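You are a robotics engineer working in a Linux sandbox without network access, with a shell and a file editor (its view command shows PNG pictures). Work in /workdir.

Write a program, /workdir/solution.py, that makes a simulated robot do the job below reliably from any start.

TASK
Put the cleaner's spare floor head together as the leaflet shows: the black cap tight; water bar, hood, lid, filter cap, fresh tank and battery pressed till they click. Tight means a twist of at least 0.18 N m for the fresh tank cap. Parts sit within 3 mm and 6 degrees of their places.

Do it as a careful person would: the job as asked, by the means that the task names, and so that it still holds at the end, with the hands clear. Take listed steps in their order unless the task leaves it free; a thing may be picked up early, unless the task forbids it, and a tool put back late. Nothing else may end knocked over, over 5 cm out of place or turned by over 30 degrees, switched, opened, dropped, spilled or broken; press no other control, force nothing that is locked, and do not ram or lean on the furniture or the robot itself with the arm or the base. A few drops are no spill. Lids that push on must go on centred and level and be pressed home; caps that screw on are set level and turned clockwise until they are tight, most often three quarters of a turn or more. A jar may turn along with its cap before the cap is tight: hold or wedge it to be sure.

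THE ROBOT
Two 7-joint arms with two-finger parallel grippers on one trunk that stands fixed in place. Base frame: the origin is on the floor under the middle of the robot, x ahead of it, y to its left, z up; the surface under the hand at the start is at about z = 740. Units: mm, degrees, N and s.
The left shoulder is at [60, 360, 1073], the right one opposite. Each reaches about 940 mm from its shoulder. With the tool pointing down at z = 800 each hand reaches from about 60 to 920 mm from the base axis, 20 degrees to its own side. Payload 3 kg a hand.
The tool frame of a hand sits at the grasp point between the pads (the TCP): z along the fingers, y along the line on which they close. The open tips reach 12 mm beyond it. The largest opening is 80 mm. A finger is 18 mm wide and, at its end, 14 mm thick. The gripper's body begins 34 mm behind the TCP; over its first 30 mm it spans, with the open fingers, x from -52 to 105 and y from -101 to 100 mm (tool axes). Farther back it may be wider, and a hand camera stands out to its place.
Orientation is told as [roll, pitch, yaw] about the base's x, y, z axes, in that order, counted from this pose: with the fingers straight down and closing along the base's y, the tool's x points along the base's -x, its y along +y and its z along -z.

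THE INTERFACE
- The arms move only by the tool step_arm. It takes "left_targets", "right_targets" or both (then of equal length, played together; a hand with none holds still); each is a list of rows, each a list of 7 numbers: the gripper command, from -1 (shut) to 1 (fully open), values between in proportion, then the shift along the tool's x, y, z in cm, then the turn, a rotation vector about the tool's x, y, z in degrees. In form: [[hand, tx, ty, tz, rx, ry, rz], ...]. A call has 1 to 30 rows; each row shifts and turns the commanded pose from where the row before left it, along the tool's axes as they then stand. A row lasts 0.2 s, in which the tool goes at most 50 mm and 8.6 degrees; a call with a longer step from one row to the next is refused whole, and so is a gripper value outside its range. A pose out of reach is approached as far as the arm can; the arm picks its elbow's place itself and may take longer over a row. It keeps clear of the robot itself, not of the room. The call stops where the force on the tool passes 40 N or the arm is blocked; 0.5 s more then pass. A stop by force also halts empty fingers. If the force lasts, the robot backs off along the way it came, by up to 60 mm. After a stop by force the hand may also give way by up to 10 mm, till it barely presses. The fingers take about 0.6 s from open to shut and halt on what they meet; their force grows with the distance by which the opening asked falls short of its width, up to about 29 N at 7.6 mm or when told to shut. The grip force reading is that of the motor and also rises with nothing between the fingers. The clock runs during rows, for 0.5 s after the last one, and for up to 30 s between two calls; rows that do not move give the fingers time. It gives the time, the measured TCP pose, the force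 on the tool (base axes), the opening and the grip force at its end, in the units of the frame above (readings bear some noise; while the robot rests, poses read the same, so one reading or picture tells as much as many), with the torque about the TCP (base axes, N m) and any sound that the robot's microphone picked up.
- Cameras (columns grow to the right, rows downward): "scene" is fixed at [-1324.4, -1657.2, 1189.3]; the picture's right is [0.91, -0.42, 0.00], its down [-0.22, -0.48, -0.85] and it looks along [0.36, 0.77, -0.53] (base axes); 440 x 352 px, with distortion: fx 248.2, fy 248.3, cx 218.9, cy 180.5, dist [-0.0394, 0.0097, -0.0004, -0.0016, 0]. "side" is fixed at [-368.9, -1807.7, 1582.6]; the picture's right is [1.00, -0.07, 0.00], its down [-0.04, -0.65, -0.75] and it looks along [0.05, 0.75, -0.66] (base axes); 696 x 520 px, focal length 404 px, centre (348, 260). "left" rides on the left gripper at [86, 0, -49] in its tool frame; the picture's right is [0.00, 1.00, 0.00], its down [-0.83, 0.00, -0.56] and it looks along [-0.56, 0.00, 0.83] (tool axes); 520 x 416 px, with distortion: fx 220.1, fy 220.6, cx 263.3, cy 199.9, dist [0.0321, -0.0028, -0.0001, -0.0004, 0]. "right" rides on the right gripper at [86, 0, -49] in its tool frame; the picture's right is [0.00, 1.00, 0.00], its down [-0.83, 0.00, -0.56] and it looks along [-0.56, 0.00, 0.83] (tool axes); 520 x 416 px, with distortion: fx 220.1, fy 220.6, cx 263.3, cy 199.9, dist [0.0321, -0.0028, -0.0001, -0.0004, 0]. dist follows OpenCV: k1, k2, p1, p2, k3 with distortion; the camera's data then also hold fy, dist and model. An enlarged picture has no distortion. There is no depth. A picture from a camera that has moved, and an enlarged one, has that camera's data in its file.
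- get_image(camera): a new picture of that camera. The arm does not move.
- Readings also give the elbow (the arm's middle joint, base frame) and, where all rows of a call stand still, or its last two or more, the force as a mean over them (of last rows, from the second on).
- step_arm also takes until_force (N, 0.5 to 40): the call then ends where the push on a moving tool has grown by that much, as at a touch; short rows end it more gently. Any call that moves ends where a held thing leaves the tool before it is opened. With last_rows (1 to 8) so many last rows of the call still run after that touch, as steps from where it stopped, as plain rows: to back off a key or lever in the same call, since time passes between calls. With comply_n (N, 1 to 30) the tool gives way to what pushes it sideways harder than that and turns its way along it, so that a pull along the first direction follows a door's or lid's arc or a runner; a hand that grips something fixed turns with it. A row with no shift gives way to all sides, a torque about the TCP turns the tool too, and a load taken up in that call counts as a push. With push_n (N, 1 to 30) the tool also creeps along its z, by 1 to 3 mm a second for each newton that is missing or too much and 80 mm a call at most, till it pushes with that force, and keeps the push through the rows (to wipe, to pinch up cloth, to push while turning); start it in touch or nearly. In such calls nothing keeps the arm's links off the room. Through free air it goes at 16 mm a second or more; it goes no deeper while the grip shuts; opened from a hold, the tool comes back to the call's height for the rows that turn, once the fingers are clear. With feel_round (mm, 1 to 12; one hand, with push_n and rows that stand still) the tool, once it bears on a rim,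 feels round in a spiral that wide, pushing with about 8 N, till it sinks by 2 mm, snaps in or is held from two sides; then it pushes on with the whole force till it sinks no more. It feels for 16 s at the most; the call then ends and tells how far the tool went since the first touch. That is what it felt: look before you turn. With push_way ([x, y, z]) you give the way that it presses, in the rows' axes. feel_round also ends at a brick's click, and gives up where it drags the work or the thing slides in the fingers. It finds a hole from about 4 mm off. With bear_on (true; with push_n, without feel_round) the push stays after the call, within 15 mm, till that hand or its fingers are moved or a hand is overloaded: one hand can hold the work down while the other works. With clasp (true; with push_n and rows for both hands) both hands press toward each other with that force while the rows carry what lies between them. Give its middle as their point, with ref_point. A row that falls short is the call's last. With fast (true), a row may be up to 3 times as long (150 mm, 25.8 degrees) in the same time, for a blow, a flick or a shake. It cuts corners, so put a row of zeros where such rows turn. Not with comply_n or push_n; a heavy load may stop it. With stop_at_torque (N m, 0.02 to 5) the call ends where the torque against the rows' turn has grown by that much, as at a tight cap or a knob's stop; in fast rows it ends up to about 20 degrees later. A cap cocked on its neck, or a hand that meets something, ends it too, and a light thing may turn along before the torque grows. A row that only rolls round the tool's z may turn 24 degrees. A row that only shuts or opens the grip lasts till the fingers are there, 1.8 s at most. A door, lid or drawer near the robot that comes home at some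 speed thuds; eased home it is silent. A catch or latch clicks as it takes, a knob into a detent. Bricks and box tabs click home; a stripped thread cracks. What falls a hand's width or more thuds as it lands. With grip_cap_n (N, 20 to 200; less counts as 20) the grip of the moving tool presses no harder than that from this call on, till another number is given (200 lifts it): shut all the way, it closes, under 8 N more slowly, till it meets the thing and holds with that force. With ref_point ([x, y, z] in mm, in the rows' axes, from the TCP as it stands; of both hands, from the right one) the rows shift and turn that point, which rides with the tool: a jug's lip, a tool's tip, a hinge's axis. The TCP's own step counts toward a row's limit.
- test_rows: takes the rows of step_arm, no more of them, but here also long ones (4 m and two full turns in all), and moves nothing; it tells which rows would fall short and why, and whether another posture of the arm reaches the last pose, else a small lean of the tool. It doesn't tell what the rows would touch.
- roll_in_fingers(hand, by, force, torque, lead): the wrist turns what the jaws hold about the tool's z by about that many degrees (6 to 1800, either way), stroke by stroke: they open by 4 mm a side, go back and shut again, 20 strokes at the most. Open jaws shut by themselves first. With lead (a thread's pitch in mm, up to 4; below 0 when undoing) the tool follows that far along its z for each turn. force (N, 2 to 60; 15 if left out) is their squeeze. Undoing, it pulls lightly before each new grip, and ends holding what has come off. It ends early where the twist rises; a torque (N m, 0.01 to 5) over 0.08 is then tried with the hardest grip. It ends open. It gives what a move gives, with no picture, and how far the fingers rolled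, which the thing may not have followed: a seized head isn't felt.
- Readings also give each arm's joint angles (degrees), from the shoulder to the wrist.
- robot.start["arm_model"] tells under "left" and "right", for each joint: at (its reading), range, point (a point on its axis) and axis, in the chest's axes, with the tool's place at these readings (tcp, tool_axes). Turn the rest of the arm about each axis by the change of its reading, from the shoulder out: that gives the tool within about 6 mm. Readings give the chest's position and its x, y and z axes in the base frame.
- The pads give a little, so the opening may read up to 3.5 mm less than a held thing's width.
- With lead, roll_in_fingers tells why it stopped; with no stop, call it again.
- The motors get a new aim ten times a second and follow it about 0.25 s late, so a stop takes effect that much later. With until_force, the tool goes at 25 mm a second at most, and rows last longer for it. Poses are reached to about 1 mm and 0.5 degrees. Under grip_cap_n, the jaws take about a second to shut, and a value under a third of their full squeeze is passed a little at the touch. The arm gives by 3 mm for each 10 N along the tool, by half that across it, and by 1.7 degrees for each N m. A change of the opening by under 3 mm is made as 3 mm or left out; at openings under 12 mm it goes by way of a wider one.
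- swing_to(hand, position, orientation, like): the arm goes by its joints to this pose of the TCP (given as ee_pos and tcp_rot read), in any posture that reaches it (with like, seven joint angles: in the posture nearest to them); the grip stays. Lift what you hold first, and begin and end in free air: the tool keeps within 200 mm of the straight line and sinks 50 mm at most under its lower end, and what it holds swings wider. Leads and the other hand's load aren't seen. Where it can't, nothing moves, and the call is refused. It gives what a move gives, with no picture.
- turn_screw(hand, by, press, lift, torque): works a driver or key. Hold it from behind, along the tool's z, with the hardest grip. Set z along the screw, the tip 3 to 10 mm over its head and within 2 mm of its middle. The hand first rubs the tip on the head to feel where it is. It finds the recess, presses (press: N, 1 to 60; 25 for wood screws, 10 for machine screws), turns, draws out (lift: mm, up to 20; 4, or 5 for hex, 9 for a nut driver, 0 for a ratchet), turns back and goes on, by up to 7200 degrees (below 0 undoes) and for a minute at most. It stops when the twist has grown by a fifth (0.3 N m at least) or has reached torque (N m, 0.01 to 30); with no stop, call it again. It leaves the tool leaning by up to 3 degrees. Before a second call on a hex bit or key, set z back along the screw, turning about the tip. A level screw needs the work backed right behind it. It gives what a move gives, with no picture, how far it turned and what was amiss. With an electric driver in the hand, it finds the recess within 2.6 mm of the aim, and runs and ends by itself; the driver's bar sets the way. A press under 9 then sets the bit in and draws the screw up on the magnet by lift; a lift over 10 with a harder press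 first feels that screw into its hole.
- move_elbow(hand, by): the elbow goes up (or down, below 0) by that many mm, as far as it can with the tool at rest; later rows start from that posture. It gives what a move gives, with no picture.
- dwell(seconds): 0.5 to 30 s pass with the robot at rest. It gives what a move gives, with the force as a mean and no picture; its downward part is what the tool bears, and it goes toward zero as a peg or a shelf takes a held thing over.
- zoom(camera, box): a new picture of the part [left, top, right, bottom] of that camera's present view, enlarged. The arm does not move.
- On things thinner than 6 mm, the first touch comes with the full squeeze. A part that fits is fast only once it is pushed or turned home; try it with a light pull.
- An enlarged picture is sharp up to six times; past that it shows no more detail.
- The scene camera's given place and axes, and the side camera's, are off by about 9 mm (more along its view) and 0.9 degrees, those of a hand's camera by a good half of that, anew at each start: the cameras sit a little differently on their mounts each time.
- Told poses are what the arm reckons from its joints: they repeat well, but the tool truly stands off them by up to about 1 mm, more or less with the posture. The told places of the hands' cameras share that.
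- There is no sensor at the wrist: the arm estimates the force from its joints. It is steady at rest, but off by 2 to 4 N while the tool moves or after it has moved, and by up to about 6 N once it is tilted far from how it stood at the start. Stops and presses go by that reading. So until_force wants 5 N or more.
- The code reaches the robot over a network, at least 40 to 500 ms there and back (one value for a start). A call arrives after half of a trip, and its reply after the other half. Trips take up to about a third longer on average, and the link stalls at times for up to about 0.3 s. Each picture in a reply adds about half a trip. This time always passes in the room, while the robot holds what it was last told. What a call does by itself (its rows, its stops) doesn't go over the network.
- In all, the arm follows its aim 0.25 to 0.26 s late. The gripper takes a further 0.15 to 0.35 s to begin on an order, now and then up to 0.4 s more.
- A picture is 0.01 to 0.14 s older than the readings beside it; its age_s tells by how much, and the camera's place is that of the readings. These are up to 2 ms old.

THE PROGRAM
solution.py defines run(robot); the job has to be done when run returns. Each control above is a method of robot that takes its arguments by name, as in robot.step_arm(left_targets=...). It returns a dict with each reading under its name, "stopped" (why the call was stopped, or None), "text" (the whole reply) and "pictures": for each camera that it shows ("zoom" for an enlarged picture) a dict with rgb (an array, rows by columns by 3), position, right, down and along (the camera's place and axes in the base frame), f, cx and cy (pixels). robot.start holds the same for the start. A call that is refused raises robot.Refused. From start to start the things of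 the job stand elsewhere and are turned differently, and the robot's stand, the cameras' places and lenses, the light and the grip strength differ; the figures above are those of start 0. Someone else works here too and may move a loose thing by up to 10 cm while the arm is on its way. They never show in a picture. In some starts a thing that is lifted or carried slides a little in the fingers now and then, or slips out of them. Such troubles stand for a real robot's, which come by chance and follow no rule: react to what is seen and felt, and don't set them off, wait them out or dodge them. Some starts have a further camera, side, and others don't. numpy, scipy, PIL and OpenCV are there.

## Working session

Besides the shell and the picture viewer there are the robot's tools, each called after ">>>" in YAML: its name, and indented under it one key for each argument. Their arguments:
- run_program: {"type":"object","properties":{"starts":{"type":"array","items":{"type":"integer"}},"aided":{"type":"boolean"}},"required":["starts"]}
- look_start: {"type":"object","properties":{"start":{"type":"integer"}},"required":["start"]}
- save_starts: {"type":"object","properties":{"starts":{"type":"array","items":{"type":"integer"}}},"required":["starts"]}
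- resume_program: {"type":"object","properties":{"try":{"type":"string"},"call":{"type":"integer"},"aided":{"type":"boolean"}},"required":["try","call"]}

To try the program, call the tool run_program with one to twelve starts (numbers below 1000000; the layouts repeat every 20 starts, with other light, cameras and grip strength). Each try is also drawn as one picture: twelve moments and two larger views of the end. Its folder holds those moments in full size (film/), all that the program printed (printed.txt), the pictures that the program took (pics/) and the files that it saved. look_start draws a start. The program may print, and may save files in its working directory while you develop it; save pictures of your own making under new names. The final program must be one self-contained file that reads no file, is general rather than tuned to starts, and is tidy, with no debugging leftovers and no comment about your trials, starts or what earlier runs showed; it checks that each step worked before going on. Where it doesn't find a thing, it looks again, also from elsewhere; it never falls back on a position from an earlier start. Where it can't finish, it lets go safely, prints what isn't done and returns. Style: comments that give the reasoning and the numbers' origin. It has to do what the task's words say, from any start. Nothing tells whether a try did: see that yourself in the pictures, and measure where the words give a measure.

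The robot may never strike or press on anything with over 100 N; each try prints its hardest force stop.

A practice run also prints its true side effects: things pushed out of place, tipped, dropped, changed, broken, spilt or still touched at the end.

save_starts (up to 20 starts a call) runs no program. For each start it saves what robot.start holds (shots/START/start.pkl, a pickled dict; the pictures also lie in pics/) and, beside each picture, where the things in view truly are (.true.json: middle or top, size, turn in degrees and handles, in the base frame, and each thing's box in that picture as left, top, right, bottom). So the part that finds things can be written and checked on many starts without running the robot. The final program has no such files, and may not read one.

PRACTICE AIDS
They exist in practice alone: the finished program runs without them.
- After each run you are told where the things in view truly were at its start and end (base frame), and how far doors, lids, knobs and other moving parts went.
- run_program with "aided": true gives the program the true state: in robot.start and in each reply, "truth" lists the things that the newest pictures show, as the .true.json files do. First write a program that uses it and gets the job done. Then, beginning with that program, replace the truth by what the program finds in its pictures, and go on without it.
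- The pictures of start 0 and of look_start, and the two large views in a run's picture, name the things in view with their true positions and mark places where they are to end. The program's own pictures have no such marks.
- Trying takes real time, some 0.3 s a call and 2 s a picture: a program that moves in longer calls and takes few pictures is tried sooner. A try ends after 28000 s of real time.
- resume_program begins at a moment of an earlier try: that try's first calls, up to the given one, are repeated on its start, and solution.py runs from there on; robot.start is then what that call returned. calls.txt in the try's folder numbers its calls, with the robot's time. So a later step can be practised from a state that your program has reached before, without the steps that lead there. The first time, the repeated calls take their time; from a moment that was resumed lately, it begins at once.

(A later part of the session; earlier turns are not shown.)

```bash
cd /workdir && cat dev/m_parts.py && cat dev/m_chassis.py && cat dev/ex.py && cat dev/pfit.py && cat dev/vw.py
```

```text
from pfit import *
import m_chassis
from m_chassis import rim
CH=dict(z0=8,px=136,py0=-76,py1=92,pr=6,pz=22,pc=1,cy0=-130,cy1=-58,cz=52,ry=-102,rw=5.5,rb=20,rc=3,rch=5,cx0=124.3,cx1=132.1,cx2=135.7,ty0=-130,ty1=-58,tz=52,
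 my0=-122,my1=-75.2,mz=42,mx0=4,mx1=11.8,kx=52.8,ky=6.8,kr=3,kz=32,kw=2,kc=1.3,kch=2,kX=68,kY=-67,sr=8,sz=34,si=4.2,sc=1.5,sch=1.5,sX=100,sY=-38,
 fX=92,fy0=91.2,fy1=130,fz=32,wy=116,ww=4.5,wb=18.5,wc=3,wch=5,fx0=9.1,fx1=17,fx2=19.9,dx=31.7,dy=51.7,dr=5.2,dz=40,dw=3,dc=1.8,dch=3,dX=92,dY=32,ex=29.7,ey=51.7,er=5.2,ez=40,ew=3,eX=-92,eY=32,
 bx=25.5,by=33.5,br=5.1,bz=36,bw=3,bY=14,ux=25,uy=15,ur=8,uz=34.5,uc=3,uY=72,tr=16,Tz=76,ti=11.9,tY=72)
NS=types.SimpleNamespace
chassis=m_chassis.build(NS(**CH))
def sym(prof): return [(r,-z) for r,z in prof[::-1]]+prof
def wheel(p): return [lathe(sym([(p.w_r,p.w_h-p.w_c),(p.w_r-p.w_c2,p.w_h),(p.w_hub,p.w_h),(p.w_hub,p.w_hh),(p.w_a,p.w_hh),(p.w_a,p.w_l-1),(p.w_a-1,p.w_l)]),'g').at(R=ALONG_X)]
def roller(p): return [lathe(sym([(p.r_r,p.r_h-p.r_c),(p.r_r-p.r_c,p.r_h),(p.r_e,p.r_h),(p.r_e,p.r_eh),(p.r_a,p.r_eh),(p.r_a,p.r_l)]),'g').at(R=ALONG_X)]
def comb(p): return [box(-p.c_x,p.c_x,-p.c_y,p.c_y,0,p.c_z,'o')]+[box(x-p.c_t,x+p.c_t,-p.c_y,p.c_y,p.c_z,p.c_top,'o') for x in np.linspace(-p.c_x+p.c_t,p.c_x-p.c_t,18)]
def cap(p): return [lathe([(p.k_r,0),(p.k_r,p.k_h-p.k_c),(p.k_r-p.k_c,p.k_h)],'k')]
def hood(p): return [prism([(p.h_y0,0),(p.h_y1,0),(p.h_y1,p.h_z1),(p.h_ya,p.h_za),(p.h_yb,p.h_zb),(p.h_yc,p.h_zc),(p.h_y0,p.h_z0)],-p.h_x,p.h_x,'t'),
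   loft(p.n_x,p.n_y,p.n_r,[(0,p.n_z0),(0,p.n_z-p.n_c),(p.n_c,p.n_z)],'g').at((0,p.n_Y,0)),
   box(-p.s_x,p.s_x,p.s_y0,p.s_y1,p.s_z0,p.s_z1,'w'),box(-p.u_x,p.u_x,p.u_y0,p.h_y0,p.u_z0,p.u_z1,'w')]
def dirty(p): return [loft(p.d_x,p.d_y,p.d_r,[(0,0),(0,p.d_z),(p.d_w,p.d_z),(p.d_w,2)],'g'),loft(p.d_x+.2,p.d_y+.2,p.d_r,[(0,p.d_b0),(0,p.d_b1)],'g',(0,0))]
def basket(p): return [loft(p.b_x,p.b_y,p.b_r,[(0,0),(0,p.b_z),(p.b_w,p.b_z),(p.b_w,p.b_f)],'y'),lathe([(p.b_p,p.b_f),(p.b_p,p.b_top-p.b_c),(p.b_p-p.b_c2,p.b_top)],'y')]
def fresh(p): return [loft(p.f_x,p.f_y,p.f_r,[(0,0),(0,p.f_b)],'k'),loft(p.f_x,p.f_y,p.f_r,[(0,p.f_b),(0,p.f_z-p.f_c),(p.f_c,p.f_z)],'w'),lathe([(p.f_n,p.f_z),(p.f_n,p.f_top),(p.f_i,p.f_top),(p.f_i,p.f_z+.1)],'w',(0,0)).at((0,p.f_Y,0))]
def lid(p): return [loft(p.l_px,p.l_py,3,[(0,0),(0,p.l_z0)],'k'),loft(p.l_x,p.l_y,p.l_r,[(0,p.l_z0),(0,p.l_z-p.l_c),(p.l_c,p.l_z)],'k'),lathe([(p.l_o,p.l_z),(p.l_o,p.l_top-p.l_oc),(p.l_o-p.l_oc,p.l_top),(p.l_i+p.l_ic,p.l_top),(p.l_i,p.l_top-p.l_ic),(p.l_i,p.l_z)],'k',(0,0))]
def battery(p): return [loft(p.a_x,p.a_y,p.a_r,[(0,0),(0,p.a_b)],'k'),loft(p.a_x,p.a_y,p.a_r,[(0,p.a_b),(0,p.a_z-p.a_c),(p.a_c,p.a_z)],'g'),*[box(-p.a_tx,p.a_tx,s*p.a_tY-p.a_ty,s*p.a_tY+p.a_ty,p.a_z,p.a_z+.3,'t') for s in(-1,1)],lathe([(p.a_l,p.a_z),(p.a_l,p.a_z+.4)],'g')]
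def floatr(p): return [lathe([(p.o_r,0),(p.o_r,p.o_z-p.o_c),(p.o_r-p.o_c,p.o_z),(p.o_i+p.o_ic,p.o_z),(p.o_i,p.o_z-p.o_ic2),(p.o_i,0)],'r',(0,0))]
def foam(p): return [lathe([(p.g_r,0),(p.g_r,p.g_z-p.g_c),(p.g_r-p.g_c,p.g_z)],'r')]
def sieve(p): return [lathe([(p.v_b,0),(p.v_b,p.v_f),(p.v_r,p.v_f),(p.v_r,p.v_z),(p.v_i+p.v_c,p.v_z),(p.v_i,p.v_z-p.v_c),(p.v_i,2)],'r')]
def vent(p): return [lathe([(p.t_r,0),(p.t_r,p.t_z-p.t_c),(p.t_r-p.t_c,p.t_z)],'r')]+[lathe([(p.t_0+k*p.t_s+p.t_w,p.t_z),(p.t_0+k*p.t_s+p.t_w,p.t_z+.1),(p.t_0+k*p.t_s,p.t_z+.1),(p.t_0+k*p.t_s,p.t_z)],'k',(0,0)) for k in range(4)]
def bar(p): return [loft(p.e_x,p.e_y,p.e_r,[(0,p.e_b),(0,p.e_z-p.e_c),(p.e_c,p.e_z)],'b')]+[lathe([(p.e_p,0),(p.e_p,p.e_b)],'b').at((x,0,0)) for x in(-100,100)]+[lathe([(p.e_h,p.e_z),(p.e_h,p.e_z+.1)],'k').at((x*p.e_s,0,0)) for x in np.arange(-4.5,5)]
par=dict(w_r=22,w_h=7,w_c=1.5,w_c2=1.5,w_hub=14,w_hh=7.5,w_a=3.5,w_l=15,r_r=23,r_h=52,r_c=2,r_e=20,r_eh=54.5,r_a=4,r_l=62,c_x=50,c_y=4,c_z=20,c_t=1.6,c_top=28,k_r=20,k_h=22,k_c=1,
 h_x=139.5,h_y0=-39.5,h_y1=40.5,h_z1=18,h_ya=30,h_za=24,h_yb=-10,h_zb=25,h_yc=-36,h_zc=19,h_z0=16,n_x=22,n_y=11,n_r=4,n_z0=25,n_z=38,n_c=2,n_Y=4,s_x=136,s_y0=-36,s_y1=-29,s_z0=19,s_z1=22,u_x=136,u_y0=-40.5,u_z0=1,u_z1=12,
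 d_x=28,d_y=48,d_r=4,d_z=78,d_w=2.2,d_b0=70,d_b1=75,b_x=24.5,b_y=44.5,b_r=3,b_z=22,b_w=2,b_f=2,b_p=4.5,b_top=66,b_c=2,b_c2=2,
 f_x=26,f_y=48,f_r=5,f_b=22,f_z=66,f_c=2.5,f_n=17,f_top=82,f_i=14,f_Y=-22,l_px=25,l_py=45,l_z0=8,l_x=28,l_y=48,l_r=4,l_z=15,l_c=1,l_o=21.5,l_top=27,l_oc=.8,l_i=18.3,l_ic=1,
 a_x=22,a_y=30,a_r=3,a_b=44,a_z=52,a_c=1.5,a_tx=10,a_tY=19,a_ty=3,a_l=3,o_r=15,o_z=24,o_c=1,o_i=5.5,o_ic=2,o_ic2=2,g_r=17.5,g_z=22,g_c=1.5,v_b=13,v_f=15,v_r=16.5,v_z=23,v_i=11.5,v_c=1,
 t_r=24.5,t_z=27,t_c=1.5,t_0=4,t_s=5,t_w=2,e_x=115,e_y=7,e_r=2.5,e_b=10,e_z=24,e_c=1,e_p=3.8,e_h=1.5,e_s=20)
place=dict(wheel=(681,418,766,-91),wheel2=(680,364,766,-91),roller=(438,355,767,-91),roller2=(515,354,767,-91),comb=(576,352,744,-91),comb2=(618,351,744,-91),cap=(682,301,744,0),hood=(562,494,744,-1),
  dirty=(653,-124,744,-84),basket=(674,-301,744,-84),floatr=(480,-201,744,0),foam=(473,-135,744,0),sieve=(477,-266,744,0),bar=(401,-222,743,-71),lid=(547,-314,744,-84),vent=(545,-130,744,0),fresh=(664,-214,744,-84),battery=(554,-192,744,3),chassis=(533.3,87.5,740,-90.1))
for k,v in place.items():
    for a,x in zip('XYZA',v): par[f'{k}{a}']=x
par['barB']=0;par['barC']=0
def scene(names):
    def build(p):
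        S=[]
        for k in names:
            f=(lambda p:chassis) if k=='chassis' else globals()[k.rstrip('2')]
            R=turn('z',getattr(p,k+'A'))
            if k=='bar': R=R@turn('xy',[p.barB,p.barC])
            S+=[s.at([getattr(p,k+a) for a in 'XYZ'],R) for s in f(p)]
        return S
    return build
PRE=dict(wheel='w',roller='r',comb='c',cap='k',hood='hnsu',dirty='d',basket='b',floatr='o',foam='g',sieve='v',bar='e',lid='l',vent='t',fresh='f',battery='a',chassis='')
def posepar(names): return [k+a for k in names for a in ('XY' if k in('cap','floatr','foam','sieve','vent') else 'XYA')]
def shapepar(names): return [k for k in par if k[1]=='_' and k[0] in ''.join(PRE[n.rstrip('2')] for n in names)]
from pfit import *
def slotted(z0,y0,y1,top,yc,hw,bot,cw,ch):
    return [(y0,z0),(y1,z0),(y1,top),(yc+hw+cw,top),(yc+hw,top-ch),(yc+hw,bot),(yc-hw,bot),(yc-hw,top-ch),(yc-hw-cw,top),(y0,top)]
def rim(hx,hy,r,z0,top,wall,cw,ch,col):
    return loft(hx,hy,r,[(0,z0),(0,top),(wall-cw,top),(wall,top-ch),(wall,z0)],col,(0,0))
def build(p):
    S=[loft(p.px,(p.py1-p.py0)/2,p.pr,[(0,p.z0),(0,p.pz-p.pc),(p.pc,p.pz)],'slate').at((0,(p.py1+p.py0)/2,0))]
    S+=both(prism(slotted(p.z0,p.cy0,p.cy1,p.cz,p.ry,p.rw,p.rb,p.rc,p.rch),p.cx0,p.cx1,'slate'),
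            box(p.cx1,p.cx2,p.ty0,p.ty1,p.z0,p.tz,'teal'),
            prism(slotted(p.z0,p.my0,p.my1,p.mz,p.ry,p.rw,p.rb,p.rc,p.rch),p.mx0,p.mx1,'slate'),
            rim(p.kx,p.ky,p.kr,p.pz,p.kz,p.kw,p.kc,p.kch,'slate').at((p.kX,p.kY,0)),
            lathe([(p.sr,p.pz),(p.sr,p.sz),(p.si+p.sc,p.sz),(p.si,p.sz-p.sch),(p.si,p.pz)],'blue',(0,0)).at((p.sX,p.sY,0)),
            *[s.at((p.fX,0,0)) for s in both(prism(slotted(p.z0,p.fy0,p.fy1,p.fz,p.wy,p.ww,p.wb,p.wc,p.wch),p.fx0,p.fx1,'slate'),box(p.fx1,p.fx2,p.fy0,p.fy1,p.z0,p.fz,'slate'))])
    S+=[box(-p.mx0,p.mx0,p.my0,p.my1,p.z0,p.mz,'slate'),
        rim(p.dx,p.dy,p.dr,p.pz,p.dz,p.dw,p.dc,p.dch,'teal').at((p.dX,p.dY,0)),
        rim(p.ex,p.ey,p.er,p.pz,p.ez,p.ew,p.dc,p.dch,'teal').at((p.eX,p.eY,0)),
        rim(p.bx,p.by,p.br,p.pz,p.bz,p.bw,p.dc,p.dch,'teal').at((0,p.bY,0)),
        loft(p.ux,p.uy,p.ur,[(0,p.pz),(0,p.uz-p.uc),(p.uc,p.uz)],'slate').at((0,p.uY,0)),
        lathe([(p.tr,p.uz),(p.tr,p.Tz),(p.ti+1,p.Tz),(p.ti,p.Tz-1),(p.ti,p.uz)],'steel',(0,0)).at((0,p.tY,0))]
    return S
par=dict(px=136,py0=-73,py1=89,pr=6,pz=20,pc=2,cy0=-126,cy1=-57,cz=52,ry=-97.5,rw=5,rb=18,rc=3,rch=4,cx0=124,cx1=132,cx2=136,ty0=-126,ty1=-57,tz=52,
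 my0=-116,my1=-76,mz=49,mx0=4,mx1=11.5,kx=53,ky=6.7,kr=3,kz=30,kw=2.2,kc=1.2,kch=2,kX=68,kY=-65,sr=9.5,sz=32,si=4.5,sc=1.5,sch=2,sX=100,sY=-36.5,
 fX=92,fy0=91,fy1=133,fz=31,wy=117,ww=4.5,wb=18,wc=3,wch=4,fx0=9,fx1=16,fx2=19,dx=32,dy=52,dr=6,dz=38,dw=3,dc=2,dch=3,dX=92,dY=33,ex=30,ey=52,er=6,ez=38,ew=3,eX=-92,eY=33,
 bx=24,by=34,br=5,bz=34,bw=3,bY=14,ux=24,uy=17,ur=8,uz=36,uc=4,uY=72,tr=15,Tz=76,ti=11,tY=73.5)
if __name__=='__main__':
    views=load('runs/005_start18',lambda r:r['tag'][0]=='c' and r['zoom'])
    D={'left':nudge(np.array([-.3,-2.77,-.58,.09,.34,-.49]))}
    T=pose((531.8,87.3,740),turn('z',-90.05))
    import os
    if len(sys.argv)>1: par,_,D=pickle.load(open('dev/p_chassis.pkl','rb')); par.update(eval(sys.argv[1]))
    par,T,gp=pfit(build,par,[k for k in par if k not in('sY','pc','kr','kw','kc','kch','ur','uc','dc','dch')],None,T,views,D,rounds=((2,(.8,.8,.6,.6)),(2,(.6,.5,.4,.4)),(1.5,(.4,.3,.3)),(1.5,(.3,.2,.2)),(1.5,(.2,.2,.2))),tsig=(3,3,.01,.01,.01,2))
    for g in gp: print(g,vec(gp[g]))
    pickle.dump((par,T,D),open('dev/p_chassis.pkl','wb'))
    m=Model(build(types.SimpleNamespace(**par)))
    montage([draw(v,m,T) for v in views if v.k in(1,2,4,5,22,23,25,27,72,55,41,51)],3,'dev/t.png')
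import numpy as np, cv2, os, sys, pickle
from scipy.spatial.transform import Rotation as Rot
R0=np.diag([-1.,1.,-1.])
def rpy2R(r): return Rot.from_euler('xyz',r,degrees=True).as_matrix()@R0
class A:
    def __init__(s,robot): s.r=robot; s.last=robot.start; s.g={'left':1,'right':1}
    def pose(s,h): return np.array(s.last[h+'_ee_pos']),rpy2R(s.last[h+'_tcp_rot'])
    def move(s,h,p,R,**k):
        p=np.array(p,float)
        p0,Ra=s.pose(h)
        rv=Rot.from_matrix(Ra.T@R).as_rotvec(degrees=True)
        n=int(max(1,np.ceil(np.linalg.norm(p-p0)/45),np.ceil(np.linalg.norm(rv)/8)))
        rows=[]
        for i in range(n):
            Ri=Ra@Rot.from_rotvec(rv*i/n,degrees=True).as_matrix()
            rows.append([s.g[h],*(Ri.T@(p-p0)/n/10),*(rv/n)])
        s.last=s.r.step_arm(**{h+'_targets':[[float(x) for x in r] for r in rows]},**k)
        print(h,'move',np.round(p),s.last[h+'_ee_pos'],s.last[h+'_tcp_rot'],s.last['stopped'],[l for l in s.last['text'].split('\n') if 'reach' in l])
    def cam(s,h,c,rpy):
        R=rpy2R(rpy); s.move(h,np.array(c)-R@np.array([86,0,-49.]),R)
    def look(s,h,target,dist,yaw,tilt,off=0):
        """camera at dist from target, line of sight tilted by tilt from vertical (positive: looking along yaw direction); target appears off degrees above the picture centre"""
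        Rz=Rot.from_euler('z',yaw,degrees=True).as_matrix()
        d=Rz@np.array([np.sin(np.radians(tilt)),0,-np.cos(np.radians(tilt))])
        R=Rz@rpy2R([0,34.2-tilt-off,0])
        c=np.array(target)-dist*d
        s.move(h,c-R@np.array([86,0,-49.]),R)

def proj(pic,P):
    d=np.array(P,float)-pic['position']
    return np.array([d@pic['right']/(d@pic['along'])*pic['f']+pic['cx'],d@pic['down']/(d@pic['along'])*pic['f']+pic['cy']])
class S(A):
    def __init__(s,robot):
        A.__init__(s,robot); s.recs=[]
    def snap(s,h,tag=''):
        r=s.r.get_image(camera=h); p=r['pictures'][h]; s.full=p
        s.recs.append(dict(hand=h,tag=tag,pic=p,pos=s.last[h+'_ee_pos'],rot=s.last[h+'_tcp_rot'],w=s.last[h+'_grip_width'],q=s.last[h+'_joint angles'],zoom=False,truth=r.get('truth')))
    def zoomat(s,h,P,width,tag=''):
        p=s.full; u=proj(p,P); d=np.linalg.norm(np.array(P)-p['position']); w=max(87,width*p['f']/d); hh=w*.8
        x=min(max(u[0]-w/2,0),520-w); y=min(max(u[1]-hh/2,0),416-hh)
        s.zoombox(h,[x,y,x+w,y+hh],tag)
    def zoombox(s,h,box,tag=''):
        r=s.r.zoom(camera=h,box=[int(round(b)) for b in box])
        s.recs.append(dict(hand=h,tag=tag,pic=r['pictures']['zoom'],pos=s.last[h+'_ee_pos'],rot=s.last[h+'_tcp_rot'],w=s.last[h+'_grip_width'],q=s.last[h+'_joint angles'],zoom=True,box=box))
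    def save(s): pickle.dump(s.recs,open('recs.pkl','wb'))
    def grip(s,h,g,n=4):
        s.g[h]=g; s.last=s.r.step_arm(**{h+'_targets':[[g,0,0,0,0,0,0]]*n})
import sys; sys.path.insert(0,'/workdir/dev')
from core import *
from vw import montage
import pickle,types
def pfit(build,par,free,items,T0,views,deltas,tsig=(3,3,.01,.01,.01,2),rounds=((5,(2,2,1.5,1.5)),(3,(1.2,1,.8,.8)),(2,(.6,.5,.4,.4)),(1.5,(.4,.3,.3)),(1.5,(.3,.2,.2))),psig=2.,vsig=(.5,.08),dsig=(4,.6),others=None):
    """views: list of View with .hand,.grp ; deltas: dict hand->4x4. per-group pose perturbation."""
    grps=sorted({v.grp for v in views}); hands=sorted({v.hand for v in views})
    gp={g:np.eye(4) for g in grps}; T=T0.copy(); par=dict(par); nf=len(free)
    M=nf+6+6*len(hands)+6*len(grps); acc=np.zeros(M)
    sig=np.r_[[psig]*nf,tsig,([dsig[0]]*3+[dsig[1]]*3)*len(hands),([vsig[0]]*3+[vsig[1]]*3)*len(grps)]
    for reach,sigmas in rounds:
        m=Model(build(types.SimpleNamespace(**par)))
        dP=[]
        for k in free:
            A,B,_,_=mesh_edges(build(types.SimpleNamespace(**{**par,k:par[k]+.01})))
            dP.append((A[m.ei]*(1-m.et)+B[m.ei]*m.et-m.P)*100)
        Js,O,W,PX=[],[],[],[]
        for v in views:
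            v.T=v.told@deltas[v.hand]@gp[v.grp]
            i=visible_edges(v,m,T,others(v) if others else (),gap=5)
            if len(i)<10: continue
            P=apply(T,m.P[i]); J,off,w,px=measure(v,P,m.T[i]@T[:3,:3].T,reach)
            if off.shape[1]<4: off=np.pad(off,((0,0),(0,4-off.shape[1])));w=np.pad(w,((0,0),(0,4-w.shape[1])))
            Jl=J@T[:3,:3]; F=np.zeros((len(i),M),np.float32)
            for k in range(nf): F[:,k]=(Jl*dP[k][i]).sum(1)
            F[:,nf:nf+6]=np.c_[Jl,np.cross(m.P[i],Jl)*np.pi/180]
            Jc=J@v.T[:3,:3]; Jc=-np.c_[Jc,np.cross(v.local(P),Jc)*np.pi/180]
            a=nf+6+6*hands.index(v.hand); F[:,a:a+6]=Jc
            a=nf+6+6*len(hands)+6*grps.index(v.grp); F[:,a:a+6]=Jc
            Js.append(F);O.append(off);W.append(w);PX.append(px)
        d,p,H=em(np.concatenate(Js),np.concatenate(O),np.concatenate(W),np.concatenate(PX),np.diag(1/sig**2),-acc,sigmas)
        acc+=d
        for k in range(nf): par[free[k]]+=d[k]
        T=T@nudge(d[nf:nf+6])
        for j,h in enumerate(hands): deltas[h]=deltas[h]@nudge(d[nf+6+6*j:][:6])
        for j,g in enumerate(grps): gp[g]=gp[g]@nudge(d[nf+6+6*len(hands)+6*j:][:6])
        print('round',reach,len(p),round(p.mean(),3))
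    for v in views: v.T=v.told@deltas[v.hand]@gp[v.grp]
    sd=np.sqrt(np.diag(np.linalg.inv(H+np.diag(1/sig**2))))
    print(', '.join(f'{k}={par[k]:.1f}'+(f'(?{sd[i]:.1f})' if sd[i]>.25 else '') for i,k in enumerate(free)))
    print('pose',vec(T)); print({h:vec(deltas[h]) for h in hands})
    return par,T,gp
def vec(T): return np.round(np.r_[T[:3,3],Rot.from_matrix(T[:3,:3]).as_rotvec(degrees=True)],2)
def load(run,cond=lambda r:True):
    out=[]
    for k,r in enumerate(pickle.load(open(run+'/recs.pkl','rb'))):
        if cond(r):
            v=View(r['pic']); v.hand=r['hand']; v.grp=r['tag']; v.k=k; v.rec=r; out.append(v)
    return out
import pickle,sys,cv2,numpy as np
def montage(ims,cols,out,sc=1):
    if sc!=1: ims=[cv2.resize(i,None,fx=sc,fy=sc,interpolation=cv2.INTER_CUBIC if sc>1 else cv2.INTER_AREA) for i in ims]
    H=max(i.shape[0] for i in ims);W=max(i.shape[1] for i in ims)
    R=-(-len(ims)//cols)
    o=np.zeros((R*H,cols*W,3),np.uint8)
    for k,i in enumerate(ims): o[k//cols*H:k//cols*H+i.shape[0],k%cols*W:k%cols*W+i.shape[1]]=i
    cv2.imwrite(out,o)
def bright(rgb,g=.6):
    return (255*(rgb[:,:,::-1]/255.)**g).astype(np.uint8).copy()
if __name__=='__main__':
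    R=pickle.load(open(sys.argv[1]+'/recs.pkl','rb'))
    ids=eval(sys.argv[2]); cols=int(sys.argv[3]); sc=float(sys.argv[4]) if len(sys.argv)>4 else 1
    ims=[]
    for i in ids:
        im=bright(R[i]['pic']['rgb']); cv2.putText(im,f"{i} {R[i]['tag']}",(3,14),0,.5,(0,255,255),1); ims.append(im)
    montage(ims,cols,'dev/t.png',sc)
```

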